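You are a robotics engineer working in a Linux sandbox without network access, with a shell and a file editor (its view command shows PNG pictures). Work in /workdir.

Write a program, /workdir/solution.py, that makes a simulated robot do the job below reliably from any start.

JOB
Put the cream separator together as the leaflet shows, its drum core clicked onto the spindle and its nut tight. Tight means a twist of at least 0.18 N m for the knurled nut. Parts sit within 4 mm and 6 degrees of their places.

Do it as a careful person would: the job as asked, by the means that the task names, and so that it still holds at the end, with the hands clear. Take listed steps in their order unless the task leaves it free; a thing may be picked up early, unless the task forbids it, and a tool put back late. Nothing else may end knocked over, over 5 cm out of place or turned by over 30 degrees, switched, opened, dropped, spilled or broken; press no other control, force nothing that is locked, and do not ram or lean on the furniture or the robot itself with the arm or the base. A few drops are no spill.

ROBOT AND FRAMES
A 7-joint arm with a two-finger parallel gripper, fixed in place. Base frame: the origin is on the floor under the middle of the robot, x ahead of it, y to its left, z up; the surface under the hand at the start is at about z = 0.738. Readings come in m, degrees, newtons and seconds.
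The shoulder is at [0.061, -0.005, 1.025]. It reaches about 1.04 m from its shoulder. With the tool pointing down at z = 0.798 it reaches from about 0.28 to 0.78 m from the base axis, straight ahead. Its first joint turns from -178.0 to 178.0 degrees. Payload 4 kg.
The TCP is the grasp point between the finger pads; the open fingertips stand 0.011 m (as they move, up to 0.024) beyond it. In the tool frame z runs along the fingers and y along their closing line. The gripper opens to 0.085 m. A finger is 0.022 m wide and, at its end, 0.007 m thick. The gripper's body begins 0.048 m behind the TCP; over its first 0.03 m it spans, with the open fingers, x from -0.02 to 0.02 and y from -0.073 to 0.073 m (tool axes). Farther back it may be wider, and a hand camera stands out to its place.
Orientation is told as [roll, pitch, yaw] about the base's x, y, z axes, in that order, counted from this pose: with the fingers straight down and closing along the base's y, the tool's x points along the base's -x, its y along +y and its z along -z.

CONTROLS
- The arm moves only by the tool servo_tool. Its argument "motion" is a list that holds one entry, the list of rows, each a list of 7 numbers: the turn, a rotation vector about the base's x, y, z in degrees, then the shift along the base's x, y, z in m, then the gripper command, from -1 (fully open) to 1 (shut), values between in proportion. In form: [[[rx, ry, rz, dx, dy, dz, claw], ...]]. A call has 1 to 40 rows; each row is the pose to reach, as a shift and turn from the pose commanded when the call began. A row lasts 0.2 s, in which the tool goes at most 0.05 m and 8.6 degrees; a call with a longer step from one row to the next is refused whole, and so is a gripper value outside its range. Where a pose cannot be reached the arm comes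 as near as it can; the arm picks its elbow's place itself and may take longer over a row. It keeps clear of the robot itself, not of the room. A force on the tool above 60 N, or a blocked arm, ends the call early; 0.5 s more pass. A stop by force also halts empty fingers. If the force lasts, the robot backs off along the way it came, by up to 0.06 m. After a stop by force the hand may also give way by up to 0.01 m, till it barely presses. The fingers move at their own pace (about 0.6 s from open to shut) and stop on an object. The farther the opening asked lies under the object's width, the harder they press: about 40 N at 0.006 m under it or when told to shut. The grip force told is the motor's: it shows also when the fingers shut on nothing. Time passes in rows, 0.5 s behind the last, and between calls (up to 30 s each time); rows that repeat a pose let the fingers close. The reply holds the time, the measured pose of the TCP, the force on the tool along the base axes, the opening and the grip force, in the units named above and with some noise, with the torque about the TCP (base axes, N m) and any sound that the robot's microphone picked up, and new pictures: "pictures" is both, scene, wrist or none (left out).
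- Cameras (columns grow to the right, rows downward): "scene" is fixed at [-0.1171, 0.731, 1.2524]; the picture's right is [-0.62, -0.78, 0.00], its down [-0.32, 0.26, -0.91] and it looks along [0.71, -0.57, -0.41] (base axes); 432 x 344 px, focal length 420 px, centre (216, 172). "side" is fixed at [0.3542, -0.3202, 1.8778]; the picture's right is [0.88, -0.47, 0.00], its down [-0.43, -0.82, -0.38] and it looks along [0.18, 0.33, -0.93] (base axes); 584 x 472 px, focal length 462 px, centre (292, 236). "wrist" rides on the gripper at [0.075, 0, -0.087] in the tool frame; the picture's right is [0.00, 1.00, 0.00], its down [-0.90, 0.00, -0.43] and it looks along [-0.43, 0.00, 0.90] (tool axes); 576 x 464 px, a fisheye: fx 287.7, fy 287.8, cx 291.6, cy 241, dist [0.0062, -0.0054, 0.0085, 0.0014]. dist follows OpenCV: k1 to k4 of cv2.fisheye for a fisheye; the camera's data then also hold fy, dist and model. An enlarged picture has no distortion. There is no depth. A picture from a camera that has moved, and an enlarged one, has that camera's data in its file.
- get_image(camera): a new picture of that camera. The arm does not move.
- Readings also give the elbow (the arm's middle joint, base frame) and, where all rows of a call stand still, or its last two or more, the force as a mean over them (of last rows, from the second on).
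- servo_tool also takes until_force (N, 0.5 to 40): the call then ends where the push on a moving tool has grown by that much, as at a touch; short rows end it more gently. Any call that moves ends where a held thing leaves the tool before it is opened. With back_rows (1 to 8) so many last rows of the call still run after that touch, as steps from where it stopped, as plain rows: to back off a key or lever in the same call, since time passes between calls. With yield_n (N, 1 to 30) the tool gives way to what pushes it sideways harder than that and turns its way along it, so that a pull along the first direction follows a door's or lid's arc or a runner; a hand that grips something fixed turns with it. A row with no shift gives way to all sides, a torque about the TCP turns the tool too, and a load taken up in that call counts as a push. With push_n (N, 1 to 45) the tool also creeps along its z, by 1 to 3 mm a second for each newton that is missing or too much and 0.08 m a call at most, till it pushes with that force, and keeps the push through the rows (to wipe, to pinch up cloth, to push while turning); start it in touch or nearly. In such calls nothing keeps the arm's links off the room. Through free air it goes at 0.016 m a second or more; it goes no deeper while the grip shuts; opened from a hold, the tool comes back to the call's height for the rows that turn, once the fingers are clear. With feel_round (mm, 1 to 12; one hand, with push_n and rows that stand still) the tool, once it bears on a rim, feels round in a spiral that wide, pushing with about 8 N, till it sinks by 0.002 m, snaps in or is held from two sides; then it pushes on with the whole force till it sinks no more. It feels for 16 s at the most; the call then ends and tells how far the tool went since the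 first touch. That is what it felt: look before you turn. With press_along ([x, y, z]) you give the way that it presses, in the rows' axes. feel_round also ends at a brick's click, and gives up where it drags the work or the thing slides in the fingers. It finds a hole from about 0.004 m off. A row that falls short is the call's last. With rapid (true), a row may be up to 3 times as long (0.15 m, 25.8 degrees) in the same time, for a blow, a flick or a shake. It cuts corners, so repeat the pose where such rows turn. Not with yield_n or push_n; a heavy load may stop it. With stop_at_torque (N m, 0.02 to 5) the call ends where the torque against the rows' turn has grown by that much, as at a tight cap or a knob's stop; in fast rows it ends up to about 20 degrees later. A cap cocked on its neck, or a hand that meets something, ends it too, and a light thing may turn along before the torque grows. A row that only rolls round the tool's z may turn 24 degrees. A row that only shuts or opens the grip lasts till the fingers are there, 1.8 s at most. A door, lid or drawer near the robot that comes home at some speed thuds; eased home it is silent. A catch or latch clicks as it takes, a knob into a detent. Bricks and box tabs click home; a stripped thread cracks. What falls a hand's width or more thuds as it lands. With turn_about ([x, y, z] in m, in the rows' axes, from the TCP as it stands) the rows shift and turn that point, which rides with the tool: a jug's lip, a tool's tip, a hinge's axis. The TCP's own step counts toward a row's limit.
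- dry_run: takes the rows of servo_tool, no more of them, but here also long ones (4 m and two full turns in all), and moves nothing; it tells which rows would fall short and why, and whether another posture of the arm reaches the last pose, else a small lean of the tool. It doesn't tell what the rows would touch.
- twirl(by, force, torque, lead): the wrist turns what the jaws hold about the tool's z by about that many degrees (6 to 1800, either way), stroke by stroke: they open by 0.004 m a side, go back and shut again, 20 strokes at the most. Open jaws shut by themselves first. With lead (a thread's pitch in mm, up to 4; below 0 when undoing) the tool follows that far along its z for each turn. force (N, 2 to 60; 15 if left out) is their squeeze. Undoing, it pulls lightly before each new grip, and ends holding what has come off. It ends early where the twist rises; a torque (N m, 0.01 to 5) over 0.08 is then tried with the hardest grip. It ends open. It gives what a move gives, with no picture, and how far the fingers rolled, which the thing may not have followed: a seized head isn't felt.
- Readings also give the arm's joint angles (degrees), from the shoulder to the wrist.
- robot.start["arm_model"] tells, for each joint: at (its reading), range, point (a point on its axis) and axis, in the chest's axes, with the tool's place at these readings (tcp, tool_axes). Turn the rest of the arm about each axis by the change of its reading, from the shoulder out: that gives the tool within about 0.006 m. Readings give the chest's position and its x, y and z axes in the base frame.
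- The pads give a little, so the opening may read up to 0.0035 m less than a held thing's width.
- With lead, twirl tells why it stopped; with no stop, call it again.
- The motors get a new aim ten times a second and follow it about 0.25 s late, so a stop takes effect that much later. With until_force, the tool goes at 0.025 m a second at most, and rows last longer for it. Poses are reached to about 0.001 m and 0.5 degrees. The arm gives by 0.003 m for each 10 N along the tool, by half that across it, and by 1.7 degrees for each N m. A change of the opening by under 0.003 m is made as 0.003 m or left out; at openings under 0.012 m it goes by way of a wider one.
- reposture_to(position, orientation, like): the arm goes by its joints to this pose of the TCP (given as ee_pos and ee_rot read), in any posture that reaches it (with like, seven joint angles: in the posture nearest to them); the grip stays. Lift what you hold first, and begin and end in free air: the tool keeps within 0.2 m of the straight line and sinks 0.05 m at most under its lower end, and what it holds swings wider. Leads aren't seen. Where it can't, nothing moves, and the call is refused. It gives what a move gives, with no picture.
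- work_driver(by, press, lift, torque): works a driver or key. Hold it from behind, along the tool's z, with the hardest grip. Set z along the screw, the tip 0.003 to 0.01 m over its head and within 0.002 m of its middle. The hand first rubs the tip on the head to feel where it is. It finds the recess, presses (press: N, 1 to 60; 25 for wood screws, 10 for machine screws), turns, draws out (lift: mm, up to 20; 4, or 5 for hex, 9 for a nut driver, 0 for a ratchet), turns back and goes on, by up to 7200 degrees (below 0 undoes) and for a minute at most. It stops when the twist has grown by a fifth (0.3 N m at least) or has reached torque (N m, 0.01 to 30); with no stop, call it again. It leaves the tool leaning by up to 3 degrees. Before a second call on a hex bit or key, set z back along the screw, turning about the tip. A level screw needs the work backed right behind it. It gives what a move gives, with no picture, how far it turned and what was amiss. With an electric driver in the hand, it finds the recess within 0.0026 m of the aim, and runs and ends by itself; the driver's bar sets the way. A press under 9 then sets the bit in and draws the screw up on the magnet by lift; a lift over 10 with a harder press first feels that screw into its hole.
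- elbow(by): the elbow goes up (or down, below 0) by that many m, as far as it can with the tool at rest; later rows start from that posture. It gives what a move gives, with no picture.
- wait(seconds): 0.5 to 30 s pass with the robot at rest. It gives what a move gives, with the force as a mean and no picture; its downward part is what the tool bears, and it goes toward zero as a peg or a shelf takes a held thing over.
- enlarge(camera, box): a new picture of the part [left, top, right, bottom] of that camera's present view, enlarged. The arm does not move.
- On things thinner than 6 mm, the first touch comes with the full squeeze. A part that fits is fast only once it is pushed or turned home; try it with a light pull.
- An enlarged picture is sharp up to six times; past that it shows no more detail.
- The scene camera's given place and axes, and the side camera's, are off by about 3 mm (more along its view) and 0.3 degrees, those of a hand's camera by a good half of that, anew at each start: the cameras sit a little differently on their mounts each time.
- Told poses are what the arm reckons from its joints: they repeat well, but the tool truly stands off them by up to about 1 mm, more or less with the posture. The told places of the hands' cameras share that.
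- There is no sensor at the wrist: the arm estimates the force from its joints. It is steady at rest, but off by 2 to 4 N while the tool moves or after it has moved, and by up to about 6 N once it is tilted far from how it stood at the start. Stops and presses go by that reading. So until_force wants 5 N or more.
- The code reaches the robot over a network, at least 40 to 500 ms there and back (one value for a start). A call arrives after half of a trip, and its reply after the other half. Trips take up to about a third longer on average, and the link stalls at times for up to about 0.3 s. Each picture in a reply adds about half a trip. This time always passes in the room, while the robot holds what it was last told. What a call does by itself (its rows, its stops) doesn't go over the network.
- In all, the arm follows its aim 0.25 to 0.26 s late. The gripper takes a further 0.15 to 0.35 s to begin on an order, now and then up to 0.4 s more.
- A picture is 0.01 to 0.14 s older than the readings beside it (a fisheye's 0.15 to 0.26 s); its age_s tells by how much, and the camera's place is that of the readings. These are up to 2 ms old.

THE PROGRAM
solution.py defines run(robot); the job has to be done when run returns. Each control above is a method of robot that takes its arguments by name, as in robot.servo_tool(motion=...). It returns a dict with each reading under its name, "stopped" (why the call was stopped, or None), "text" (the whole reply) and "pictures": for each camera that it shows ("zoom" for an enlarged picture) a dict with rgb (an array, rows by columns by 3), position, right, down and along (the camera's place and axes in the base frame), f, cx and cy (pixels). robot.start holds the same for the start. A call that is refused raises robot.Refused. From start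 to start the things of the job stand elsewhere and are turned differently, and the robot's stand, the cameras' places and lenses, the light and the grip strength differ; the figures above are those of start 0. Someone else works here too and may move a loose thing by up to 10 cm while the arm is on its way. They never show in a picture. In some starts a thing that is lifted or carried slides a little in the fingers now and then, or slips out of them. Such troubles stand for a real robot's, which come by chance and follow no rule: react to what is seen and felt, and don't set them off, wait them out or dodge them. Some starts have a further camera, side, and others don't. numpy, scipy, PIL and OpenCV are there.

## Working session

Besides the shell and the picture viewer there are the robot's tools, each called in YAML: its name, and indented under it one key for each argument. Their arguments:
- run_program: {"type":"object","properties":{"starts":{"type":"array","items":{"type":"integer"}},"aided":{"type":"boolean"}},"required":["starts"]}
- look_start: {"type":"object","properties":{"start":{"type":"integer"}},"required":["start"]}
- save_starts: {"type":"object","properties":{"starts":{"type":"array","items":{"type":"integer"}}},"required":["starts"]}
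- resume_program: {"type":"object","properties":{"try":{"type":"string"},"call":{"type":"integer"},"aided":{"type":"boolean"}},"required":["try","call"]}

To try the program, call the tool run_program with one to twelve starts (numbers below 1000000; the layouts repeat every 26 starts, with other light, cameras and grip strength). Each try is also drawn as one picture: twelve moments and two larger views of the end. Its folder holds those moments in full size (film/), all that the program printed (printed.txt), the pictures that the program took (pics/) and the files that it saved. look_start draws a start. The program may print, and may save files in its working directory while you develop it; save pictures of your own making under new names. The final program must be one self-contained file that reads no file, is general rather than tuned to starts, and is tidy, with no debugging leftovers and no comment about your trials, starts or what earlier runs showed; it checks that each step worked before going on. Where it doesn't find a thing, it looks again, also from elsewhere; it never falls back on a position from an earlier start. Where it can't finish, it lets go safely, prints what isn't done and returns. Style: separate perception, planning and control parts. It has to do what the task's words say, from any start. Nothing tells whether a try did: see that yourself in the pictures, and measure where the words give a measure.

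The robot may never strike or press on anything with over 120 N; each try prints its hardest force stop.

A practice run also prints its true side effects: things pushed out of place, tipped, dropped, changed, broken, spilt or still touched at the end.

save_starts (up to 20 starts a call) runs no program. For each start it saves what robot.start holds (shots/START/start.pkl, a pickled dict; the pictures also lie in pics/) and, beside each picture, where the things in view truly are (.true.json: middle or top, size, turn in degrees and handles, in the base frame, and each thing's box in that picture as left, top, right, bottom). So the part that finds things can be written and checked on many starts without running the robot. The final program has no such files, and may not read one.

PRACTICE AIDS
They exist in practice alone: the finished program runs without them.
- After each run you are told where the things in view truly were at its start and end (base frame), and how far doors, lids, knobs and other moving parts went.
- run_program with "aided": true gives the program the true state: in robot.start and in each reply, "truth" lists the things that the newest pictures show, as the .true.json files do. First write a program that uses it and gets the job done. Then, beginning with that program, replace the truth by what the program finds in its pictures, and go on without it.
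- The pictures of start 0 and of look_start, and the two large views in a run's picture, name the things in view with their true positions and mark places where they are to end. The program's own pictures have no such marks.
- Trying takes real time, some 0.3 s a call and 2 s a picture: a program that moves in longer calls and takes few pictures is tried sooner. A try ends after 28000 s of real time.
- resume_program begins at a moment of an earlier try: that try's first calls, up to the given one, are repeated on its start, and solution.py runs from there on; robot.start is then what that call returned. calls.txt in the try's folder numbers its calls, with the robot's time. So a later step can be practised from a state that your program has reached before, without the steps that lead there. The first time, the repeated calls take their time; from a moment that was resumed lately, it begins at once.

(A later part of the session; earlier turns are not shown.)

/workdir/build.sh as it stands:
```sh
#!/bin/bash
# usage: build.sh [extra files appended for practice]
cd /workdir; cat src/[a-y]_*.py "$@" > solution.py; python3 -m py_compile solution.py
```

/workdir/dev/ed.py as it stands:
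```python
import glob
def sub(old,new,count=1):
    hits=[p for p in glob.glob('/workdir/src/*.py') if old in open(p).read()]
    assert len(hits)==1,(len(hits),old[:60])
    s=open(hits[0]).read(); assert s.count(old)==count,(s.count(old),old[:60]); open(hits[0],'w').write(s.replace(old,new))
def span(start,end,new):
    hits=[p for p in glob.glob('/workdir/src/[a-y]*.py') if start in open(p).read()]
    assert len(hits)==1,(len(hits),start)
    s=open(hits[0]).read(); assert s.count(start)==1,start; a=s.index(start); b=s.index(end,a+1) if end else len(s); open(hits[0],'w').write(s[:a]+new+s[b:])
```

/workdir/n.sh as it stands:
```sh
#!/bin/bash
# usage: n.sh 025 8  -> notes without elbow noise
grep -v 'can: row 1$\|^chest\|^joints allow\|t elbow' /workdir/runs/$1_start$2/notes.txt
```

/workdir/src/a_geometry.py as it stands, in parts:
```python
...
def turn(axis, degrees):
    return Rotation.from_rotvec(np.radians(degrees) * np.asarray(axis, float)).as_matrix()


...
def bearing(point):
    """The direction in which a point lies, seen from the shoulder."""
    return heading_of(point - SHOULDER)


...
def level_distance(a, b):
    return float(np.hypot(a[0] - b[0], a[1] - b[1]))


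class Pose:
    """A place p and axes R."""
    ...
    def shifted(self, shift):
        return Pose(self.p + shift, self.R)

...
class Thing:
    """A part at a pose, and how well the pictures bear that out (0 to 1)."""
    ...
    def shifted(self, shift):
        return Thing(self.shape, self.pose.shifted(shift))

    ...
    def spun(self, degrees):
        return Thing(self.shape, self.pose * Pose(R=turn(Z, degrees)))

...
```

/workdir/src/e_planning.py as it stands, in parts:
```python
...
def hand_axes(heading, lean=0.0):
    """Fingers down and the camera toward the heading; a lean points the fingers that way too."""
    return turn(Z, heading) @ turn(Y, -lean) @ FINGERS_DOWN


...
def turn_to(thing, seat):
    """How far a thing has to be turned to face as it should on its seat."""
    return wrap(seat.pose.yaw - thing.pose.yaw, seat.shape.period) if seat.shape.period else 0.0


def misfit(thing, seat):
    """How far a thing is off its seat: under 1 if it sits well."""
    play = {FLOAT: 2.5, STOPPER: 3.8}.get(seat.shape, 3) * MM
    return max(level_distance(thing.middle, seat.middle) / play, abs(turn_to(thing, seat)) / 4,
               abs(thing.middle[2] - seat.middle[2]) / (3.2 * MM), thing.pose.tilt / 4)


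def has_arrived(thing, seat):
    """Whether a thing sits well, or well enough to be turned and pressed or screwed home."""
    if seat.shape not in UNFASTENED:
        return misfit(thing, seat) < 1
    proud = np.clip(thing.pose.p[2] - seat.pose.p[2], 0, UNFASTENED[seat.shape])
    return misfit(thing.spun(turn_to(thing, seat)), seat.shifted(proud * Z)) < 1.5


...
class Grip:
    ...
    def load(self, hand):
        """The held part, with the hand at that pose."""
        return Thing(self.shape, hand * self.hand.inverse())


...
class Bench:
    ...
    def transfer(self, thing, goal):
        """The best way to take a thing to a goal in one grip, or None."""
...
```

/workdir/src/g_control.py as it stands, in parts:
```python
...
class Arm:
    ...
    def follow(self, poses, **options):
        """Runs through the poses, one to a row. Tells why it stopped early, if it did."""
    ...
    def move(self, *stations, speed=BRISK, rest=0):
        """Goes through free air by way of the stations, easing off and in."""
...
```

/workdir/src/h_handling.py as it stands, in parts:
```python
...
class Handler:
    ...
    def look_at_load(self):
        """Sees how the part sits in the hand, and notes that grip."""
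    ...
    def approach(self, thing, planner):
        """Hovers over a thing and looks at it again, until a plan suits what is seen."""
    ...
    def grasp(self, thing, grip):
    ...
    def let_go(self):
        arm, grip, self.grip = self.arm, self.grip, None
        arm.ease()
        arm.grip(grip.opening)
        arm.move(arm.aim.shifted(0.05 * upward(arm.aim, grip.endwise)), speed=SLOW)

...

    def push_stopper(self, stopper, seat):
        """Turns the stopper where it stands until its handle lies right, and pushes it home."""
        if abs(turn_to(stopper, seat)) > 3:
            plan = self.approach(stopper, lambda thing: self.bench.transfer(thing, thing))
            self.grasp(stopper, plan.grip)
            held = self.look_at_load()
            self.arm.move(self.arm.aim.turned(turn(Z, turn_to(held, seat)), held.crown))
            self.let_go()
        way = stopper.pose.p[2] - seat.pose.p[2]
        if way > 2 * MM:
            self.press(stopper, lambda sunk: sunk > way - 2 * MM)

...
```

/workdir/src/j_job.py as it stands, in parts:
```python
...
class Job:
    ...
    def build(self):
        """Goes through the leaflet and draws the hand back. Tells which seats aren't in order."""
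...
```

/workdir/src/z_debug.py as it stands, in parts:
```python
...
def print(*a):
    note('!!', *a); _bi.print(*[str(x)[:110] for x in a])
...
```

```bash
cd /workdir && cat > solution.py <<'EOF'
def run(robot):
    s = robot.start
    def show(s):
        print(s["t"], s["ee_pos"], s["ee_rot"], "F", s["contact_force"], "T", s["ft_torque"], s["joint angles"], s["stopped"], s.get("heard"))
    show(s)
EOF
for r in 046 048 050; do for d in runs/${r}_start*; do s=${d##*start}; echo -n "$r $s: "; grep 'insp red stopper' $d/notes.txt | tail -2 | sed 's/  insp red stopper [0-9]* //; s/ m .*//' | tr '\n' '|'; echo; done; done
```

```text
046 34: [0.4 -0.7 7.5] tilt 0.18 yaw 0.51|[0.8 -0.7 -7.5] tilt 0.12 yaw 0.50|
046 41: [-0.2 0.4 7.8] tilt 0.15 yaw 0.38|[0.5 0.8 -6.7] tilt 0.11 yaw 0.25|
046 42: [-0.3 0.5 6.7] tilt 0.49 yaw 0.41|[0.6 0.6 -8.6] tilt 0.19 yaw 0.55|
046 43: [-0.3 0.8 6.8] tilt 0.05 yaw 0.20|[-0.3 0.4 -6.3] tilt 0.02 yaw 0.51|
046 45: [-1.0 0.2 7.7] tilt 0.24 yaw 0.32|[-0.5 0.5 -7.2] tilt 0.12 yaw 0.37|
046 46: [0.3 0.7 7.7] tilt 0.27 yaw 0.33|[-0.1 0.9 -5.5] tilt 0.22 yaw 0.07|
046 47: [0.4 0.9 6.6] tilt 0.01 yaw 1.22|[0.8 0.8 -7.3] tilt 0.16 yaw 1.73|
046 48: [-0.9 0.5 7.2] tilt 0.67 yaw 0.53|[0.2 0.5 -7.8] tilt 0.15 yaw 0.53|
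046 49: [0.2 0.7 7.6] tilt 0.54 yaw -2.14|[0.2 1.2 -7.1] tilt 0.07 yaw -2.05|
046 50: [0.5 0.5 7.9] tilt 0.28 yaw 0.22|[0.8 0.9 -7.2] tilt 0.08 yaw 0.27|
046 51: [0.7 0.7 8.5] tilt 0.35 yaw 0.76|[0.9 0.5 -6.9] tilt 0.13 yaw 0.84|
046 70: [0.7 0.8 6.2] tilt 0.43 yaw -0.13|[0.3 0.6 -7.9] tilt 0.10 yaw 0.06|
048 122: [0.1 0.7 8.4] tilt 0.15 yaw 0.89|[0.2 0.9 -5.7] tilt 0.25 yaw 1.21|
048 52: [0.6 0.5 7.9] tilt 0.23 yaw 0.35|[0.5 1.0 -7.0] tilt 0.04 yaw -0.41|
048 53: [-0.2 -0.5 7.2] tilt 0.08 yaw -0.17|[0.5 -0.2 -7.9] tilt 0.24 yaw -0.28|
048 54: [0.4 0.4 8.3] tilt 0.37 yaw -0.29|[0.3 0.6 -7.0] tilt 0.11 yaw -0.24|
048 55: [-0.1 0.3 8.1] tilt 0.08 yaw 0.42|[0.2 0.8 -5.8] tilt 0.20 yaw 0.27|
048 56: [0.4 0.6 7.7] tilt 0.52 yaw 0.11|[0.9 -0.0 -7.8] tilt 0.27 yaw -0.26|
048 57: [1.0 1.4 4.9] tilt 0.57 yaw -0.64|[0.5 1.5 -7.9] tilt 0.10 yaw -1.25|
048 58: [-0.1 0.5 7.1] tilt 0.03 yaw 0.40|[-0.3 1.2 -7.6] tilt 0.31 yaw 0.33|
048 59: [0.9 -0.6 6.2] tilt 0.02 yaw 0.04|[1.1 -0.3 -7.1] tilt 0.14 yaw 0.28|
048 96: [0.2 0.2 -0.5] tilt 95.32 yaw -0.15|[-0.2 -0.2 1.7] tilt 95.19 yaw 0.20|
050 148: [0.5 0.5 7.2] tilt 0.46 yaw 0.68|[0.3 0.6 -7.0] tilt 0.21 yaw -0.87|
050 174: [0.6 1.2 7.6] tilt 0.23 yaw 0.68|[1.0 0.9 -6.7] tilt 0.10 yaw 0.53|
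050 60: [0.5 0.4 7.2] tilt 0.13 yaw 0.55|[1.2 0.1 -6.7] tilt 0.17 yaw 0.29|
050 61: [0.9 0.7 8.2] tilt 0.39 yaw 0.58|[0.7 1.1 -6.4] tilt 0.24 yaw 0.69|
050 62: [-0.8 0.5 6.2] tilt 0.87 yaw 0.81|[1.1 0.8 -8.5] tilt 0.34 yaw 1.20|
050 63: [0.0 0.4 7.4] tilt 0.11 yaw 0.51|[-0.0 0.8 -7.5] tilt 0.31 yaw -0.07|
050 64: [-0.5 0.6 7.9] tilt 0.13 yaw -0.03|[-0.1 0.3 -7.0] tilt 0.10 yaw -0.06|
050 65: [0.3 0.3 7.3] tilt 0.34 yaw 0.10|[0.5 0.2 -7.2] tilt 0.02 yaw -0.09|
050 66: [-0.1 0.4 7.5] tilt 0.20 yaw -0.02|[0.7 1.2 -7.7] tilt 0.26 yaw 0.14|
050 67: [-0.3 0.4 7.3] tilt 0.29 yaw -0.05|[-0.1 0.2 -7.8] tilt 0.20 yaw -0.06|
050 68: [-0.1 -0.3 8.3] tilt 0.24 yaw -0.19|[0.1 -0.3 -7.5] tilt 0.13 yaw -0.10|
050 69: [0.6 0.2 7.9] tilt 0.53 yaw 0.25|[-0.1 0.2 -6.5] tilt 0.04 yaw 0.10|
```

```bash
cd /workdir && for s in 148 174 61; do echo == $s; ./n.sh 050 $s | tail -26 | head -17 | cut -c1-150; done
```

```text
== 148
    t 971.30 n 8  p [482.6 329.6 1110.8] err [0.1 -0.0 0.8] F [-0.5 0.3 -1.7] w 45.6  
    t 976.50 n 14  p [391.8 348.3 1136.2] err [-0.1 -0.2 -0.6] F [-1.3 -1.3 -3.5] w 85.3  
    t 982.30 n 19  p [478.2 237.8 1137.0] err [-0.3 0.2 0.2] F [-2.0 0.3 -1.6] w 85.3  
  insp red stopper 108 [0.5 0.5 7.2] tilt 0.46 yaw 0.68 m 0.97 cpu 0.71
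    t 986.50 n 13  p [482.3 330.4 1102.9] err [0.8 0.2 0.1] F [-0.9 -0.3 -1.0] w 0.0  
    t 988.20 n 5  p [481.5 330.3 1084.8] err [-0.0 0.1 -0.0] F [-0.8 -0.2 0.1] w 0.0  
    t 989.20 n 2  p [481.0 330.4 1080.0] err [-0.5 0.2 3.2] F [-0.8 -1.5 3.2] w 0.0  
    t 990.20 n 2  p [481.3 330.3 1079.1] err [-0.2 0.1 6.3] F [-1.9 -1.3 7.3] w 0.0  
    t 991.20 n 2  p [481.3 330.8 1074.6] err [-0.2 0.6 5.8] F [-2.0 -1.3 8.6] w 0.0  
    t 992.30 n 2  p [481.3 330.3 1071.9] err [-0.2 0.1 7.1] F [-1.7 -0.8 10.0] w 0.0  
    t 993.30 n 2  p [481.2 330.1 1067.4] err [-0.3 -0.1 6.6] F [-1.4 0.3 9.2] w 0.0  
    t 994.40 n 2  p [481.4 330.4 1065.7] err [-0.1 0.2 8.9] F [-1.8 -0.3 12.0] w 0.0  
    t 996.40 n 7  p [481.0 330.1 1102.9] err [-0.5 -0.1 0.1] F [0.4 -0.1 -2.7] w 0.0  
    t 1000.70 n 13  p [391.7 348.8 1136.5] err [-0.2 0.3 -0.3] F [-1.0 0.0 -2.5] w 84.8  
    t 1006.40 n 19  p [479.1 237.2 1136.7] err [0.6 -0.4 -0.1] F [-2.4 1.9 -1.7] w 84.8  
  insp red stopper 110 [0.3 0.6 -7.0] tilt 0.21 yaw -0.87 m 0.86 cpu 0.75
    t 1012.00 n 13  p [297.6 185.7 978.8] err [-0.6 -0.3 -0.5] F [-2.0 0.7 -1.7] w 84.8  
== 174
    t 1039.40 n 19  p [478.1 237.0 1150.8] err [0.1 -0.4 0.2] F [-0.5 -0.4 -0.6] w 85.2  
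  insp red stopper 109 [0.6 1.2 7.6] tilt 0.23 yaw 0.68 m 0.96 cpu 0.73
    t 1044.00 n 13  p [481.6 330.2 1117.1] err [-0.1 0.3 0.1] F [-1.5 -0.1 -0.3] w 0.0  
    t 1045.70 n 5  p [481.5 330.2 1098.3] err [-0.2 0.3 -0.7] F [-1.6 -0.4 0.1] w 0.0  
    t 1046.90 n 2  p [481.8 329.8 1094.0] err [0.1 -0.1 3.0] F [1.1 0.6 6.1] w 0.0  
    t 1048.10 n 2  p [481.7 329.7 1093.9] err [-0.0 -0.2 6.9] F [1.0 0.6 11.5] w 0.0  
    t 1049.20 n 2  p [481.8 329.5 1093.9] err [0.1 -0.4 10.9] F [0.5 0.0 17.3] w 0.0  
    t 1050.40 n 2  p [481.7 330.1 1089.4] err [-0.0 0.2 10.4] F [-0.9 -0.4 15.0] w 0.0  
    t 1051.50 n 2  p [481.7 330.0 1086.6] err [-0.0 0.1 11.6] F [0.4 -1.7 18.0] w 0.0  
    t 1052.70 n 2  p [482.1 329.9 1082.4] err [0.4 -0.0 11.4] F [-0.7 -1.8 16.7] w 0.0  
    t 1053.80 n 2  p [482.4 330.2 1079.7] err [0.7 0.3 12.7] F [-2.9 -1.7 18.3] w 0.0  
    t 1055.00 n 2  p [482.3 329.9 1079.6] err [0.6 -0.0 16.6] F [-3.7 -2.5 24.5] w 0.0  
    t 1057.40 n 8  p [481.8 330.6 1117.2] err [0.1 0.7 0.2] F [-1.0 -1.0 0.1] w 0.0  
    t 1061.90 n 13  p [391.3 347.9 1150.9] err [-0.1 -0.3 0.3] F [0.7 -0.9 -0.9] w 85.2  
    t 1068.00 n 19  p [478.1 237.5 1150.1] err [0.1 0.1 -0.5] F [-1.3 -0.5 -0.5] w 85.2  
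  insp red stopper 111 [1.0 0.9 -6.7] tilt 0.10 yaw 0.53 m 0.91 cpu 0.76
    t 1073.90 n 13  p [292.3 180.6 985.3] err [-0.0 -0.9 0.4] F [-0.9 0.2 0.3] w 85.2  
== 61
    t 826.10 n 19  p [569.6 172.6 1147.7] err [-0.0 -0.4 0.4] F [0.6 0.6 -0.7] w 85.2  
  insp red stopper 80 [0.9 0.7 8.2] tilt 0.39 yaw 0.58 m 0.97 cpu 0.79
    t 830.80 n 13  p [591.6 262.6 1113.4] err [-0.2 -0.0 -0.9] F [0.0 -2.0 -0.5] w 0.0  
    t 832.60 n 5  p [592.4 262.7 1096.6] err [0.6 0.1 0.3] F [0.5 0.5 -0.2] w 0.0  
    t 833.80 n 2  p [591.0 263.0 1091.2] err [-0.8 0.4 2.9] F [0.7 -1.7 3.9] w 0.0  
    t 835.00 n 2  p [590.9 262.2 1091.1] err [-0.9 -0.4 6.8] F [0.7 -1.4 9.8] w 0.0  
    t 836.10 n 2  p [591.1 262.7 1090.2] err [-0.7 0.1 9.9] F [-1.1 -1.5 13.7] w 0.0  
    t 837.30 n 2  p [590.8 263.3 1086.5] err [-1.0 0.7 10.2] F [-0.9 -1.6 14.1] w 0.0  
    t 838.50 n 2  p [591.3 263.2 1083.0] err [-0.5 0.6 10.7] F [-0.9 -1.4 15.2] w 0.0  
    t 839.70 n 2  p [591.3 263.0 1079.4] err [-0.5 0.4 11.1] F [-1.2 0.0 16.1] w 0.0  
    t 840.90 n 2  p [591.0 262.9 1076.9] err [-0.8 0.3 12.6] F [-1.0 -0.3 16.7] w 0.0  
    t 842.10 n 2  p [591.1 263.3 1076.9] err [-0.7 0.7 16.6] F [-1.5 -0.3 21.9] w 0.0  
    t 844.50 n 8  p [592.1 262.5 1114.2] err [0.3 -0.1 -0.1] F [-1.1 1.5 -1.5] w 0.0  
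    t 849.10 n 13  p [507.1 299.1 1147.7] err [-0.3 -0.0 0.4] F [1.0 -0.3 -2.3] w 84.7  
    t 856.00 n 19  p [569.7 173.0 1147.1] err [0.1 0.0 -0.2] F [0.1 -1.0 -0.5] w 84.7  
  insp red stopper 82 [0.7 1.1 -6.4] tilt 0.24 yaw 0.69 m 0.94 cpu 0.72
    t 862.10 n 14  p [370.7 153.3 973.1] err [0.0 0.0 0.0] F [0.5 1.4 -2.5] w 84.7  
```

resume_program:
  try: "053_start200"
  call: 431

```text
start 200: the program ran to its end; ended at 1119 s after 0 calls; force stops 0; side effects: sep stopper is still touched; picture: runs/059_start200/film.png
truly, at the start (base frame, m): cone disc middle [0.757, 0.208, 0.754], turned -68.0 degrees; cone disc middle [0.53, 0.16, 0.754], turned -162.0 degrees; cone disc middle [0.451, 0.093, 0.754], turned -134.0 degrees; drum hood middle [0.373, 0.17, 0.774], turned 148.0 degrees; milk spout middle [0.131, 0.34, 0.755], turned -67.0 degrees; cream spout middle [0.732, -0.093, 0.755], turned -47.0 degrees; float chamber middle [0.397, 0.467, 0.775], turned -36.0 degrees; orange float middle [0.334, 0.271, 0.752], turned -37.0 degrees; milk hopper middle [0.22, 0.573, 0.778], turned -45.0 degrees; red stopper middle [0.6, 0.43, 0.751], turned -39.0 degrees; drum core middle [0.615, 0.26, 0.786], turned 32.0 degrees; knurled nut middle [0.728, 0.076, 0.745], turned 75.0 degrees; wiring chart middle [0.76, 0.408, 0.861], turned 139.0 degrees
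truly, at the end (base frame, m): milk spout middle [0.457, 0.351, 0.844], turned 140.0 degrees; cream spout middle [0.506, 0.312, 0.87], turned -37.0 degrees; float chamber middle [0.481, 0.331, 0.916], turned -117.0 degrees; milk hopper middle [0.481, 0.33, 0.985], turned -55.0 degrees; red stopper middle [0.481, 0.33, 1.008], turned -41.0 degrees; wiring chart middle [0.76, 0.408, 0.861], turned 139.0 degrees; separator leaflet middle [0.429, 0.682, 0.872], turned -41.0 degrees
1118.5 [0.4813, 0.3286, 1.0808] [0.0, 0.7, -142.0] F [-0.8, -0.2, 12.7] T [0.07, -0.05, 0.15] [49.5, 31.5, 23.3, 59.0, -12.0, 90.9, 8.3] None None
```

resume_program:
  try: "053_start200"
  call: 434

```text
start 200: the program ran to its end; ended at 1122 s after 0 calls; force stops 0; side effects: sep stopper is still touched; picture: runs/060_start200/film.png
truly, at the start (base frame, m): cone disc middle [0.757, 0.208, 0.754], turned -68.0 degrees; cone disc middle [0.53, 0.16, 0.754], turned -162.0 degrees; cone disc middle [0.451, 0.093, 0.754], turned -134.0 degrees; drum hood middle [0.373, 0.17, 0.774], turned 148.0 degrees; milk spout middle [0.131, 0.34, 0.755], turned -67.0 degrees; cream spout middle [0.732, -0.093, 0.755], turned -47.0 degrees; float chamber middle [0.397, 0.467, 0.775], turned -36.0 degrees; orange float middle [0.334, 0.271, 0.752], turned -37.0 degrees; milk hopper middle [0.22, 0.573, 0.778], turned -45.0 degrees; red stopper middle [0.6, 0.43, 0.751], turned -39.0 degrees; drum core middle [0.615, 0.26, 0.786], turned 32.0 degrees; knurled nut middle [0.728, 0.076, 0.745], turned 75.0 degrees; wiring chart middle [0.76, 0.408, 0.861], turned 139.0 degrees
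truly, at the end (base frame, m): milk spout middle [0.457, 0.351, 0.844], turned 140.0 degrees; cream spout middle [0.506, 0.312, 0.87], turned -37.0 degrees; float chamber middle [0.481, 0.331, 0.916], turned -117.0 degrees; milk hopper middle [0.481, 0.33, 0.985], turned -55.0 degrees; red stopper middle [0.482, 0.33, 1.0], turned -41.0 degrees; wiring chart middle [0.76, 0.408, 0.861], turned 139.0 degrees; separator leaflet middle [0.429, 0.682, 0.872], turned -41.0 degrees
1122.3 [0.4817, 0.3288, 1.0727] [0.0, 0.9, -142.0] F [-0.9, -1.1, 19.7] T [0.08, 0.14, 0.08] [49.5, 31.5, 23.1, 60.5, -12.0, 89.3, 8.5] None None
```

resume_program:
  try: "053_start200"
  call: 435

```text
start 200: the program ran to its end; ended at 1125 s after 0 calls; force stops 0; side effects: none; picture: runs/061_start200/film.png
truly, at the start (base frame, m): cone disc middle [0.757, 0.208, 0.754], turned -68.0 degrees; cone disc middle [0.53, 0.16, 0.754], turned -162.0 degrees; cone disc middle [0.451, 0.093, 0.754], turned -134.0 degrees; drum hood middle [0.373, 0.17, 0.774], turned 148.0 degrees; milk spout middle [0.131, 0.34, 0.755], turned -67.0 degrees; cream spout middle [0.732, -0.093, 0.755], turned -47.0 degrees; float chamber middle [0.397, 0.467, 0.775], turned -36.0 degrees; orange float middle [0.334, 0.271, 0.752], turned -37.0 degrees; milk hopper middle [0.22, 0.573, 0.778], turned -45.0 degrees; red stopper middle [0.6, 0.43, 0.751], turned -39.0 degrees; drum core middle [0.615, 0.26, 0.786], turned 32.0 degrees; knurled nut middle [0.728, 0.076, 0.745], turned 75.0 degrees; wiring chart middle [0.76, 0.408, 0.861], turned 139.0 degrees
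truly, at the end (base frame, m): milk spout middle [0.459, 0.351, 0.844], turned 138.0 degrees; cream spout middle [0.507, 0.309, 0.87], turned -40.0 degrees; float chamber middle [0.484, 0.329, 0.916], turned -120.0 degrees; milk hopper middle [0.484, 0.328, 0.985], turned -59.0 degrees; red stopper middle [0.484, 0.328, 1.0], turned -45.0 degrees; wiring chart middle [0.76, 0.408, 0.861], turned 139.0 degrees
1124.7 [0.481, 0.329, 1.1097] [0.1, 0.2, -142.0] F [0.5, 0.4, -1.0] T [-0.14, 0.11, -0.03] [49.2, 32.3, 24.5, 52.4, -12.9, 97.4, 8.2] None None
```

```bash
cd /workdir && cat > dev/x_unload.py <<'EOF'


def run(robot):
    arm = Arm(robot); arm.claw = 1.0
    touch = Pose([0.4812, 0.3290, 1.0877], hand_axes(bearing(np.array([0.4812, 0.329, 1]))))
    arm.aim = touch.shifted(-0.028 * Z); arm.readings = 10
    def truth():
        t = {x["name"]: x for x in robot.get_image(camera="scene")["truth"]}
        x = t["milk hopper"]
        return np.r_[np.array(x["middle"][:2]) * 1e3, x.get("turn", x.get("turned", x.get("turn_deg", 0)))], x
    last, x = truth(); print(x)
    out = {}
    for i in range(36):
        kind = "BA"[i % 2]
        if kind == "B":
            way = arm.pose.p[2] - arm.aim.p[2] + 2 * MM
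            arm.follow([arm.aim.shifted(z * Z) for z in np.linspace(0, way, int(way / (2 * MM)) + 2)[1:]])
        arm.move(touch.shifted(HOVER * Z), speed=SLOW)
        now, _ = truth(); out.setdefault(kind, []).append(np.round(now - last, 1).tolist()); last = now
        arm.move(touch.shifted(-0.010 * Z), speed=SLOW)
        for depth in (0.020, 0.024, 0.028):
            arm.follow([touch.shifted((left - depth) * Z) for left in (2 * MM, 0)])
        now, _ = truth(); out.setdefault("press", []).append(np.round(now - last, 1).tolist()); last = now
    for k, v in out.items():
        print(k, len(v), [(i, d) for i, d in enumerate(v) if np.abs(d).max() > 0.45])
    print(arm.force)
EOF
./build.sh dev/x_unload.py; python3 -c "
import json,glob
f=sorted(glob.glob('shots/0/**/*.true.json',recursive=True))[0]; d=json.load(open(f)); print(type(d)); print(d[0] if isinstance(d,list) else str(d)[:400])"
```

```text
<class 'dict'>
{'time_s': 0.0, 'things': [{'name': 'cone disc', 'centre': [0.608, -0.084, 0.753], 'size': [0.07, 0.066, 0.03], 'yaw': -152.0, 'tilt': 0, 'foot_top_z': [0.738, 0.768], 'box': [264, 169, 288, 185]}, {'name': 'cone disc', 'centre': [0.514, -0.144, 0.753], 'size': [0.07, 0.066, 0.03], 'yaw': -18.0, 'tilt': 0, 'foot_top_z': [0.738, 0.768], 'box': [304, 174, 328, 192]}, {'name': 'cone disc', 'centre': 
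```

```bash
cd /workdir && sed -i 's/return np.r_\[np.array(x\["middle"\].*/return np.r_[np.array(x["centre"][:2]) * 1e3, x["yaw"]], x/; s/last, x = truth(); print(x)/last, x = truth()/' dev/x_unload.py && ./build.sh dev/x_unload.py
```

```text
(no output)
```

resume_program:
  try: "053_start200"
  call: 434
  aided: true

```text
start 200: the program ran to its end; ended at 1489 s after 271 calls; force stops 0; side effects: none; picture: runs/062_start200/film.png
truly, at the start (base frame, m): cone disc middle [0.757, 0.208, 0.754], turned -68.0 degrees; cone disc middle [0.53, 0.16, 0.754], turned -162.0 degrees; cone disc middle [0.451, 0.093, 0.754], turned -134.0 degrees; drum hood middle [0.373, 0.17, 0.774], turned 148.0 degrees; milk spout middle [0.131, 0.34, 0.755], turned -67.0 degrees; cream spout middle [0.732, -0.093, 0.755], turned -47.0 degrees; float chamber middle [0.397, 0.467, 0.775], turned -36.0 degrees; orange float middle [0.334, 0.271, 0.752], turned -37.0 degrees; milk hopper middle [0.22, 0.573, 0.778], turned -45.0 degrees; red stopper middle [0.6, 0.43, 0.751], turned -39.0 degrees; drum core middle [0.615, 0.26, 0.786], turned 32.0 degrees; knurled nut middle [0.728, 0.076, 0.745], turned 75.0 degrees; wiring chart middle [0.76, 0.408, 0.861], turned 139.0 degrees
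truly, at the end (base frame, m): milk spout middle [0.459, 0.352, 0.844], turned 136.0 degrees; cream spout middle [0.505, 0.309, 0.87], turned -44.0 degrees; float chamber middle [0.483, 0.331, 0.916], turned -119.0 degrees; orange float middle [0.479, 0.328, 0.931], turned -112.0 degrees; milk hopper middle [0.377, 0.212, 0.778], turned -65.0 degrees; red stopper middle [0.374, 0.21, 0.794], turned -51.0 degrees; wiring chart middle [0.76, 0.408, 0.861], turned 139.0 degrees; separator leaflet middle [0.429, 0.682, 0.872], turned -41.0 degrees
B 18 []
press 36 [(10, [-104.0, -118.0, -10.0])]
A 18 []
[ 0.4 -0.6 -0.8]
```

```bash
cd /workdir && ls runs/062_start200/pics | grep png | tail -75 | head -26 | tr '\n' ' '; sed -n '505,525p' runs/062_start200/calls.txt | tr '\n' ';'; python3 - <<'EOF'
from PIL import Image
import glob
fs=sorted(glob.glob('/workdir/runs/062_start200/pics/*_scene.png'))
print(len(fs))
fs=fs[-73:]
W=Image.new('RGB',(432*3,344))
for i,k in enumerate((20,21,22)):
    W.paste(Image.open(fs[k]).convert('RGB').resize((432,344)),(432*i,0))
W.save('/workdir/dev/kick.png')
EOF
```

```text
492_scene.png 495_scene.png 500_scene.png 502_scene.png 507_scene.png 510_scene.png 515_scene.png 517_scene.png 522_scene.png 525_scene.png 530_scene.png 532_scene.png 537_scene.png 540_scene.png 545_scene.png 547_scene.png 552_scene.png 555_scene.png 560_scene.png 562_scene.png 567_scene.png 570_scene.png 575_scene.png 577_scene.png 582_scene.png 585_scene.png 505 1221.0 s get_image;506 1223.3 s servo_tool;507 1224.5 s servo_tool;508 1225.8 s servo_tool;509 1227.0 s servo_tool;510 1227.4 s get_image;511 1230.1 s servo_tool;512 1232.2 s servo_tool;513 1232.7 s get_image;514 1234.9 s servo_tool;515 1236.3 s servo_tool;516 1237.6 s servo_tool;517 1238.8 s servo_tool;518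 1239.2 s get_image;519 1241.8 s servo_tool;520 1242.2 s get_image;521 1244.5 s servo_tool;522 1245.7 s servo_tool;523 1247.0 s servo_tool;524 1248.2 s servo_tool;525 1248.6 s get_image;73
```

View /workdir/dev/kick.png

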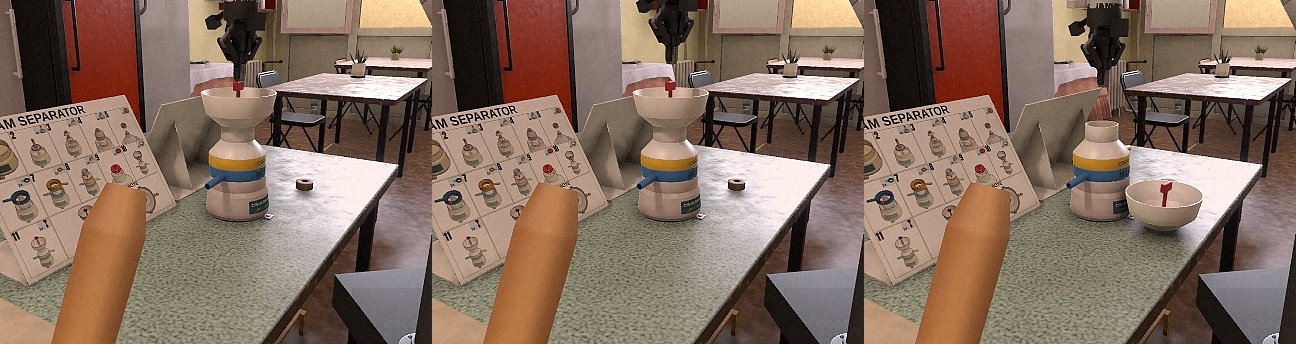

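```bash
cd /workdir && cat > dev/x_probe.py <<'EOF'
def run(robot):
    s = robot.start
    print(s["t"], s["ee_pos"], s["ee_rot"], "F", s["contact_force"], "T", s["ft_torque"], s["gripper_width"], s["stopped"], s.get("heard"))
EOF
cp dev/x_probe.py solution.py
```

```text
(no output)
```

resume_program:
  try: "062_start200"
  call: 515

```text
start 200: the program ran to its end; ended at 1236 s after 0 calls; force stops 0; side effects: none; picture: runs/063_start200/film.png
truly, at the start (base frame, m): cone disc middle [0.757, 0.208, 0.754], turned -68.0 degrees; cone disc middle [0.53, 0.16, 0.754], turned -162.0 degrees; cone disc middle [0.451, 0.093, 0.754], turned -134.0 degrees; drum hood middle [0.373, 0.17, 0.774], turned 148.0 degrees; milk spout middle [0.131, 0.34, 0.755], turned -67.0 degrees; cream spout middle [0.732, -0.093, 0.755], turned -47.0 degrees; float chamber middle [0.397, 0.467, 0.775], turned -36.0 degrees; orange float middle [0.334, 0.271, 0.752], turned -37.0 degrees; milk hopper middle [0.22, 0.573, 0.778], turned -45.0 degrees; red stopper middle [0.6, 0.43, 0.751], turned -39.0 degrees; drum core middle [0.615, 0.26, 0.786], turned 32.0 degrees; knurled nut middle [0.728, 0.076, 0.745], turned 75.0 degrees; wiring chart middle [0.76, 0.408, 0.861], turned 139.0 degrees
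truly, at the end (base frame, m): milk spout middle [0.459, 0.352, 0.844], turned 136.0 degrees; cream spout middle [0.505, 0.309, 0.87], turned -44.0 degrees; float chamber middle [0.483, 0.331, 0.916], turned -119.0 degrees; orange float middle [0.479, 0.328, 0.931], turned -112.0 degrees; milk hopper middle [0.378, 0.215, 0.779], turned -59.0 degrees; red stopper middle [0.376, 0.214, 0.794], turned -44.0 degrees; wiring chart middle [0.76, 0.408, 0.861], turned 139.0 degrees; separator leaflet middle [0.429, 0.682, 0.872], turned -41.0 degrees
1236.3 [0.4821, 0.329, 1.0717] [-0.3, 0.5, -142.0] F [-1.5, 0.0, -1.0] T [-0.03, -0.23, 0.04] 0.0 None thud
```

```bash
cd /workdir && cat > dev/x_unload.py <<'EOF'


def run(robot):
    arm = Arm(robot); arm.claw = 1.0
    rng = np.random.default_rng(SEED)
    top = Pose([0.4812, 0.3290, 1.0735], hand_axes(bearing(np.array([0.4812, 0.329, 1]))))
    arm.aim = top.shifted(-0.0138 * Z); arm.readings = 10
    def truth():
        t = {x["name"]: x for x in robot.get_image(camera="scene")["truth"]}
        return np.r_[np.array(t["milk hopper"]["centre"][:2]) * 1e3, t["milk hopper"]["yaw"], t["cream spout"]["yaw"], t["milk spout"]["yaw"]]
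    def creep(to, step):
        arm.follow([Pose(p, to.R) for p in np.linspace(arm.aim.p, to.p, int(np.linalg.norm(to.p - arm.aim.p) / step) + 2)[1:]])
    creep(top.shifted(0.004 * Z), 1.5 * MM)
    last = truth(); count = Counter()
    for i in range(CYCLES):
        kind = KINDS[i % len(KINDS)]; count[kind] += 1
        touch = top.shifted(np.r_[rng.normal(0, 0.4 * MM, 2), 0])
        creep(touch.shifted(-0.013 * Z), 1.5 * MM if kind[0] == "G" else 8 * MM)
        force = arm.force[2]
        if kind[1] == "G":
            creep(touch.shifted(0.004 * Z), 1.5 * MM)
        else:
            arm.move(touch.shifted(HOVER * Z), speed=SLOW); arm.move(touch.shifted(0.004 * Z), speed=SLOW)
        try: now = truth()
        except KeyError: print(i, kind, "gone"); break
        if np.abs(now - last).sum() > 1.5: print(i, kind, (now - last).round().astype(int).tolist(), force, arm.heard)
        if np.abs(now - last).max() > 15: break
        last = now
    print(dict(count))
EOF
printf 'SEED, CYCLES, KINDS = 1, 240, ["GG", "FF"]\n' > dev/x_par.py; ./build.sh dev/x_unload.py dev/x_par.py
```

```text
(no output)
```

resume_program:
  try: "053_start200"
  call: 434
  aided: true

```text
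start 200: the program ran to its end; ended at 2694 s after 842 calls; force stops 1, the hardest at 92 N; side effects: none; picture: runs/064_start200/film.png
truly, at the start (base frame, m): cone disc middle [0.757, 0.208, 0.754], turned -68.0 degrees; cone disc middle [0.53, 0.16, 0.754], turned -162.0 degrees; cone disc middle [0.451, 0.093, 0.754], turned -134.0 degrees; drum hood middle [0.373, 0.17, 0.774], turned 148.0 degrees; milk spout middle [0.131, 0.34, 0.755], turned -67.0 degrees; cream spout middle [0.732, -0.093, 0.755], turned -47.0 degrees; float chamber middle [0.397, 0.467, 0.775], turned -36.0 degrees; orange float middle [0.334, 0.271, 0.752], turned -37.0 degrees; milk hopper middle [0.22, 0.573, 0.778], turned -45.0 degrees; red stopper middle [0.6, 0.43, 0.751], turned -39.0 degrees; drum core middle [0.615, 0.26, 0.786], turned 32.0 degrees; knurled nut middle [0.728, 0.076, 0.745], turned 75.0 degrees; wiring chart middle [0.76, 0.408, 0.861], turned 139.0 degrees
truly, at the end (base frame, m): milk spout middle [0.458, 0.35, 0.844], turned 140.0 degrees; cream spout middle [0.509, 0.31, 0.87], turned -38.0 degrees; float chamber middle [0.485, 0.33, 0.916], turned -118.0 degrees; milk hopper middle [0.484, 0.331, 0.985], turned -55.0 degrees; red stopper middle [0.485, 0.331, 0.999], turned -39.0 degrees; wiring chart middle [0.76, 0.408, 0.861], turned 139.0 degrees; separator leaflet middle [0.429, 0.682, 0.872], turned -41.0 degrees
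18 GG [1, -2, 0, 0, 0] 18.4 []
{'GG': 120, 'FF': 120}
```

```bash
cd /workdir && cp dev/final_candidate_1.py solution.py
```

```text
(no output)
```

```bash
cd /workdir && cat > dev/_e.py <<'EOF'
from ed import *
span('    def push_stopper(self, stopper, seat):', '        way = stopper.pose.p[2] - seat.pose.p[2]', '''    def push_stopper(self, stopper, seat):
        """Centres the stopper where it stands, with its handle the right way, and pushes it home.
        The parts under it follow within their play."""
        if abs(turn_to(stopper, seat)) > 3 or level_distance(stopper.middle, seat.middle) > 2.5 * MM:
            plan = self.approach(stopper, lambda thing: self.bench.transfer(thing, thing))
            self.grasp(stopper, plan.grip)
            held = self.look_at_load()
            turned = self.arm.aim.turned(turn(Z, turn_to(held, seat)), held.crown)
            self.arm.move(turned.shifted((seat.crown - held.crown) * (X + Y)))
            self.let_go()
''')
sub('''        if abs(turn_to(stopper, seat)) > 3 or level_distance(stopper.middle, seat.middle) > 2.5 * MM:
''','''        off_centre = level_distance(stopper.middle, seat.middle)
        if off_centre > 2.5 * MM or abs(turn_to(stopper, seat)) > 3:
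''')
sub('''    play = {FLOAT: 2.5, STOPPER: 3.8}.get(seat.shape, 3) * MM
''','''    play = (2.5 if seat.shape is FLOAT else 3) * MM
''')
EOF
cd dev && python3 _e.py && cd .. && cat > dev/x_cal.py <<'EOF'


def run(robot):
    robot.start["pictures"] = robot.get_image(camera="wrist")["pictures"]
    job = Job(robot); h, m = job.bench.housing.pose, job.scout.eye.mount
    open('/tmp/cal200.py' if False else 'cal.py', 'w').write("HP, HR, MP, MR = %r, %r, %r, %r\n" % (h.p.tolist(), h.R.tolist(), m.p.tolist(), m.R.tolist()))
    print(h.p, h.yaw)
EOF
./build.sh dev/x_cal.py
```

```text
(no output)
```

resume_program:
  try: "053_start200"
  call: 1

```text
start 200: the program ran to its end; ended at 39 s after 17 calls; force stops 0; side effects: none; picture: runs/065_start200/film.png
truly, at the start (base frame, m): cone disc middle [0.757, 0.208, 0.754], turned -68.0 degrees; cone disc middle [0.53, 0.16, 0.754], turned -162.0 degrees; cone disc middle [0.451, 0.093, 0.754], turned -134.0 degrees; drum hood middle [0.373, 0.17, 0.774], turned 148.0 degrees; milk spout middle [0.131, 0.34, 0.755], turned -67.0 degrees; cream spout middle [0.732, -0.093, 0.755], turned -47.0 degrees; float chamber middle [0.397, 0.467, 0.775], turned -36.0 degrees; orange float middle [0.334, 0.271, 0.752], turned -37.0 degrees; milk hopper middle [0.22, 0.573, 0.778], turned -45.0 degrees; red stopper middle [0.6, 0.43, 0.751], turned -39.0 degrees; drum core middle [0.615, 0.26, 0.786], turned 32.0 degrees; knurled nut middle [0.728, 0.076, 0.745], turned 75.0 degrees; wiring chart middle [0.76, 0.408, 0.861], turned 139.0 degrees
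truly, at the end (base frame, m): cone disc middle [0.757, 0.208, 0.754], turned -68.0 degrees; cone disc middle [0.53, 0.16, 0.754], turned -162.0 degrees; cone disc middle [0.451, 0.093, 0.754], turned -134.0 degrees; drum hood middle [0.373, 0.17, 0.774], turned 148.0 degrees; milk spout middle [0.131, 0.34, 0.755], turned -67.0 degrees; cream spout middle [0.732, -0.093, 0.755], turned -47.0 degrees; float chamber middle [0.397, 0.467, 0.775], turned -36.0 degrees; orange float middle [0.334, 0.271, 0.752], turned -37.0 degrees; milk hopper middle [0.22, 0.573, 0.778], turned -45.0 degrees; red stopper middle [0.6, 0.43, 0.751], turned -39.0 degrees; drum core middle [0.615, 0.26, 0.786], turned 32.0 degrees; knurled nut middle [0.728, 0.076, 0.745], turned 75.0 degrees; wiring chart middle [0.76, 0.408, 0.861], turned 139.0 degrees
[0.48120497 0.32890476 0.73930829] -131.0
```

```bash
cd /workdir && cat > dev/_e.py <<'EOF'
from ed import *
sub('''    return misfit(thing.spun(turn_to(thing, seat)), seat.shifted(proud * Z)) < 1.5
''','''    limit = 1.8 if seat.shape is STOPPER else 1.5
    return misfit(thing.spun(turn_to(thing, seat)), seat.shifted(proud * Z)) < limit
''')
EOF
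cd dev && python3 _e.py && cd .. && cat > dev/x_last.py <<'EOF'


def run(robot):
    robot.start["pictures"] = robot.get_image(camera="wrist")["pictures"]
    def fake(arm, eye):
        eye.mount = Pose(MP, np.array(MR)); return Thing(HOUSING, Pose(HP, np.array(HR)), 1)
    globals()["measure_housing"] = fake
    job = Job(robot); b = job.bench
    job.arm.claw = 1.0
    job.arm.move(job.arm.aim.shifted((1.11 - job.arm.aim.p[2]) * Z + 0.001 * Z), speed=SLOW)
    b.stack += b.seats[:-1]; b.seats = b.seats[-1:]
    print([s.shape.name for s in job.build()])
EOF
./build.sh src/z_debug.py runs/065_start200/cal.py dev/x_last.py; tail -22 solution.py | head -8 | cut -c1-120
```

```text
_run = run
def run(robot):
    try: _run(robot)
    except Exception:
        import traceback; note(traceback.format_exc()); raise
    finally:
        note('end cpu', _tm.process_time(), 'pictures', len(LOG))
        _pk.dump(LOG, open('log.pkl', 'wb'))
```

resume_program:
  try: "053_start200"
  call: 435

```text
start 200: the program ran to its end; ended at 1233 s after 56 calls; force stops 0; side effects: none; picture: runs/066_start200/film.png
truly, at the start (base frame, m): cone disc middle [0.757, 0.208, 0.754], turned -68.0 degrees; cone disc middle [0.53, 0.16, 0.754], turned -162.0 degrees; cone disc middle [0.451, 0.093, 0.754], turned -134.0 degrees; drum hood middle [0.373, 0.17, 0.774], turned 148.0 degrees; milk spout middle [0.131, 0.34, 0.755], turned -67.0 degrees; cream spout middle [0.732, -0.093, 0.755], turned -47.0 degrees; float chamber middle [0.397, 0.467, 0.775], turned -36.0 degrees; orange float middle [0.334, 0.271, 0.752], turned -37.0 degrees; milk hopper middle [0.22, 0.573, 0.778], turned -45.0 degrees; red stopper middle [0.6, 0.43, 0.751], turned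 -39.0 degrees; drum core middle [0.615, 0.26, 0.786], turned 32.0 degrees; knurled nut middle [0.728, 0.076, 0.745], turned 75.0 degrees; wiring chart middle [0.76, 0.408, 0.861], turned 139.0 degrees
truly, at the end (base frame, m): milk spout middle [0.459, 0.351, 0.844], turned 138.0 degrees; cream spout middle [0.507, 0.309, 0.87], turned -40.0 degrees; float chamber middle [0.482, 0.329, 0.916], turned -120.0 degrees; milk hopper middle [0.481, 0.329, 0.985], turned -55.0 degrees; red stopper middle [0.482, 0.33, 1.0], turned -41.0 degrees
[]
```

resume_program:
  try: "064_start200"
  call: 502

```text
start 200: the program ran to its end; ended at 1740 s after 243 calls; force stops 1, the hardest at 92 N; side effects: none; picture: runs/067_start200/film.png
truly, at the start (base frame, m): cone disc middle [0.757, 0.208, 0.754], turned -68.0 degrees; cone disc middle [0.53, 0.16, 0.754], turned -162.0 degrees; cone disc middle [0.451, 0.093, 0.754], turned -134.0 degrees; drum hood middle [0.373, 0.17, 0.774], turned 148.0 degrees; milk spout middle [0.131, 0.34, 0.755], turned -67.0 degrees; cream spout middle [0.732, -0.093, 0.755], turned -47.0 degrees; float chamber middle [0.397, 0.467, 0.775], turned -36.0 degrees; orange float middle [0.334, 0.271, 0.752], turned -37.0 degrees; milk hopper middle [0.22, 0.573, 0.778], turned -45.0 degrees; red stopper middle [0.6, 0.43, 0.751], turned -39.0 degrees; drum core middle [0.615, 0.26, 0.786], turned 32.0 degrees; knurled nut middle [0.728, 0.076, 0.745], turned 75.0 degrees; wiring chart middle [0.76, 0.408, 0.861], turned 139.0 degrees
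truly, at the end (base frame, m): milk spout middle [0.456, 0.348, 0.844], turned 140.0 degrees; cream spout middle [0.506, 0.308, 0.87], turned -37.0 degrees; float chamber middle [0.48, 0.327, 0.916], turned -118.0 degrees; milk hopper middle [0.481, 0.327, 0.985], turned -54.0 degrees; red stopper middle [0.483, 0.33, 1.001], turned -41.0 degrees
Setback: the red stopper doesn't sit as it should.
Setback: the red stopper doesn't sit as it should.
Setback: the red stopper doesn't sit as it should.
Setback: the red stopper doesn't sit as it should.
Setback: the red stopper doesn't sit as it should.
Setback: the red stopper doesn't sit as it should.
Setback: the red stopper doesn't sit as it should.
['red stopper']
```

```bash
cd /workdir && for r in 066 067; do echo == $r; ./n.sh $r 200 | grep -v '^    t.* w 8[45]\|^stock\|unwind' | cut -c1-130; done; ./build.sh; awk 'length>100' solution.py; diff dev/final_candidate_1.py solution.py; cp solution.py dev/final_candidate_2.py
```

```text
== 066
    t 1126.30 n 1  p [481.0 328.8 1111.0] err [-0.0 -0.2 0.0] F [0.4 0.4 -0.4] w 0.0  
  insp red stopper 0 [2.4 -0.9 -6.2] tilt 0.24 yaw -4.12 m 0.97 cpu 0.80
plan red stopper n 12 r0.54 tw7 lean0 -> r0.54 tw7 lean0 aside [0.0 0.0 0.0] cost 1.14 cpu 0.09
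    t 1178.20 n 13  p [483.6 327.1 1093.5] err [-0.3 -0.4 0.2] F [0.7 -1.0 0.0] w 46.1  
  seen 10 [0.8 0.4 0.0] -0.48 m 0.96
    t 1180.20 n 1  p [485.0 327.3 1093.3] err [0.3 -0.6 -0.0] F [0.6 -1.0 0.2] w 46.1  
    t 1183.90 n 14 feel p [484.6 328.0 1052.5] err [0.0 -0.0 -0.4] F [1.3 0.1 2.3] w 46.1  
    t 1185.90 n 1  p [484.7 327.9 1053.0] err [0.1 -0.1 0.1] F [1.5 0.1 2.3] w 32.0  
  held 11 [-0.7 -0.0 0.7] [-0.1 -0.3 -0.1] m 0.92
    t 1188.70 n 4  p [481.7 329.7 1053.2] err [0.1 0.2 0.3] F [2.6 0.5 -1.5] w 32.0  
    t 1189.80 n 1  p [481.7 329.6 1053.1] err [0.1 0.1 -0.1] F [2.6 0.4 -1.6] w 32.0  
    t 1191.20 n 1  p [481.7 329.6 1053.1] err [0.1 0.1 -0.1] F [0.7 -0.1 -1.2] w 45.4  
    t 1193.70 n 8  p [481.3 329.4 1103.3] err [-0.4 -0.0 0.1] F [1.8 1.4 -2.2] w 45.4  
  insp red stopper 12 [-0.0 0.6 -6.3] tilt 0.21 yaw 0.41 m 0.96 cpu 0.80
  tube 14 -1.40 m 0.49
  tube 15 1.49 m 0.28
  insp milk hopper 16 [-0.2 0.2 -0.1] tilt 0.15 yaw 0.00 m 0.85 cpu 0.15
!! []
== 067
    t 1252.30 n 7  p [481.8 329.1 1109.1] err [0.2 0.1 -1.9] F [-0.3 -0.4 -2.3] w 0.0  
  insp red stopper 0 [-0.3 -2.2 -5.7] tilt 5.80 yaw 0.08 m 0.94 cpu 2.31
plan red stopper n 12 r0.54 tw11 lean1 -> r0.54 tw11 lean1 aside [0.0 0.0 0.0] cost 1.15 cpu 0.09
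    t 1304.40 n 13  p [485.9 334.4 1093.8] err [0.2 0.0 -0.4] F [1.4 -1.1 -2.0] w 46.1  
  seen 10 [0.3 -0.5 0.0] -0.68 m 0.96
    t 1306.50 n 1  p [485.9 334.4 1094.1] err [-0.1 0.5 -0.1] F [1.3 -1.3 -1.2] w 46.1  
    t 1310.20 n 14 feel p [486.5 333.9 1053.9] err [0.2 0.3 -0.1] F [-1.6 0.6 0.3] w 46.1  
    t 1312.20 n 1  p [486.6 334.0 1054.4] err [0.3 0.4 0.4] F [-2.0 0.7 0.5] w 32.0  
  held 11 [-0.5 0.0 0.2] [-0.4 -0.1 0.0] m 0.94
    t 1314.10 n 1  p [481.6 329.1 1055.2] err [0.9 0.9 1.2] F [3.3 2.5 -1.3] w 32.0  
    t 1315.20 n 1  p [481.6 329.2 1055.2] err [0.8 0.9 0.0] F [3.3 2.0 -1.6] w 32.0  
    t 1316.70 n 1  p [480.7 327.6 1055.6] err [-0.1 -0.7 0.4] F [-1.2 -1.4 -0.4] w 45.4  
    t 1319.10 n 8  p [480.3 328.4 1105.1] err [-0.2 -0.3 -0.1] F [1.5 -0.1 -1.9] w 45.4  
  insp red stopper 12 [-1.5 -2.7 -5.6] tilt 5.50 yaw 0.35 m 0.97 cpu 0.88
!! Setback: the red stopper doesn't sit as it should.
  insp red stopper 14 [-1.8 -2.9 -5.1] tilt 5.85 yaw 0.75 m 0.96 cpu 2.16
    t 1386.40 n 12  p [485.7 334.0 1096.4] err [0.7 -0.3 0.2] F [-0.3 -0.4 -0.8] w 0.0  
    t 1388.30 n 5  p [485.3 334.5 1078.0] err [0.3 0.2 -0.2] F [1.1 -1.1 -0.6] w 0.0  
    t 1389.60 n 2  p [484.9 334.1 1073.8] err [-0.1 -0.2 3.6] F [1.1 -0.6 5.6] w 0.0  
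    t 1390.80 n 2  p [485.1 334.1 1073.8] err [0.1 -0.2 7.6] F [0.8 -0.5 10.5] w 0.0  
    t 1392.90 n 6  p [484.8 334.4 1096.3] err [-0.2 0.1 0.1] F [0.7 -1.6 -2.9] w 0.0  
  insp red stopper 24 [-1.2 -1.1 -5.5] tilt 4.71 yaw 0.52 m 0.75 cpu 0.83
!! Setback: the red stopper doesn't sit as it should.
  insp red stopper 26 [-1.7 -2.8 -5.4] tilt 5.75 yaw 0.59 m 0.95 cpu 2.08
  insp red stopper 36 [-1.4 -2.9 -5.6] tilt 5.66 yaw 0.28 m 0.98 cpu 2.11
!! Setback: the red stopper doesn't sit as it should.
  insp red stopper 38 [-1.8 -2.9 -5.6] tilt 5.79 yaw 0.66 m 0.95 cpu 2.09
  insp red stopper 48 [-1.7 -2.9 -5.6] tilt 5.75 yaw 0.35 m 0.95 cpu 2.07
!! Setback: the red stopper doesn't sit as it should.
  insp red stopper 50 [-1.6 -2.6 -5.6] tilt 5.69 yaw 0.20 m 0.95 cpu 2.17
  insp red stopper 60 [-1.4 -2.6 -5.6] tilt 5.55 yaw 0.22 m 0.98 cpu 0.70
!! Setback: the red stopper doesn't sit as it should.
  insp red stopper 62 [-1.6 -2.8 -5.4] tilt 5.66 yaw 0.25 m 0.98 cpu 1.75
  insp red stopper 72 [-1.6 -2.8 -5.5] tilt 5.77 yaw 0.53 m 0.96 cpu 1.72
!! Setback: the red stopper doesn't sit as it should.
  insp red stopper 74 [-1.7 -2.7 -5.3] tilt 5.77 yaw 0.49 m 0.94 cpu 1.69
  insp red stopper 84 [-1.3 -0.9 -5.6] tilt 4.57 yaw 0.52 m 0.73 cpu 0.66
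!! Setback: the red stopper doesn't sit as it should.
!! ['red stopper']
1139c1139
<     play = {FLOAT: 2.5, STOPPER: 3.8}.get(seat.shape, 3) * MM
---
>     play = (2.5 if seat.shape is FLOAT else 3) * MM
1149c1149,1150
<     return misfit(thing.spun(turn_to(thing, seat)), seat.shifted(proud * Z)) < 1.5
---
>     limit = 1.8 if seat.shape is STOPPER else 1.5
>     return misfit(thing.spun(turn_to(thing, seat)), seat.shifted(proud * Z)) < limit
1909,1910c1910,1913
<         """Turns the stopper where it stands until its handle lies right, and pushes it home."""
<         if abs(turn_to(stopper, seat)) > 3:
---
>         """Centres the stopper where it stands, with its handle the right way, and pushes it home.
>         The parts under it follow within their play."""
>         off_centre = level_distance(stopper.middle, seat.middle)
>         if off_centre > 2.5 * MM or abs(turn_to(stopper, seat)) > 3:
1914c1917,1918
<             self.arm.move(self.arm.aim.turned(turn(Z, turn_to(held, seat)), held.crown))
---
>             turned = self.arm.aim.turned(turn(Z, turn_to(held, seat)), held.crown)
>             self.arm.move(turned.shifted((seat.crown - held.crown) * (X + Y)))
```

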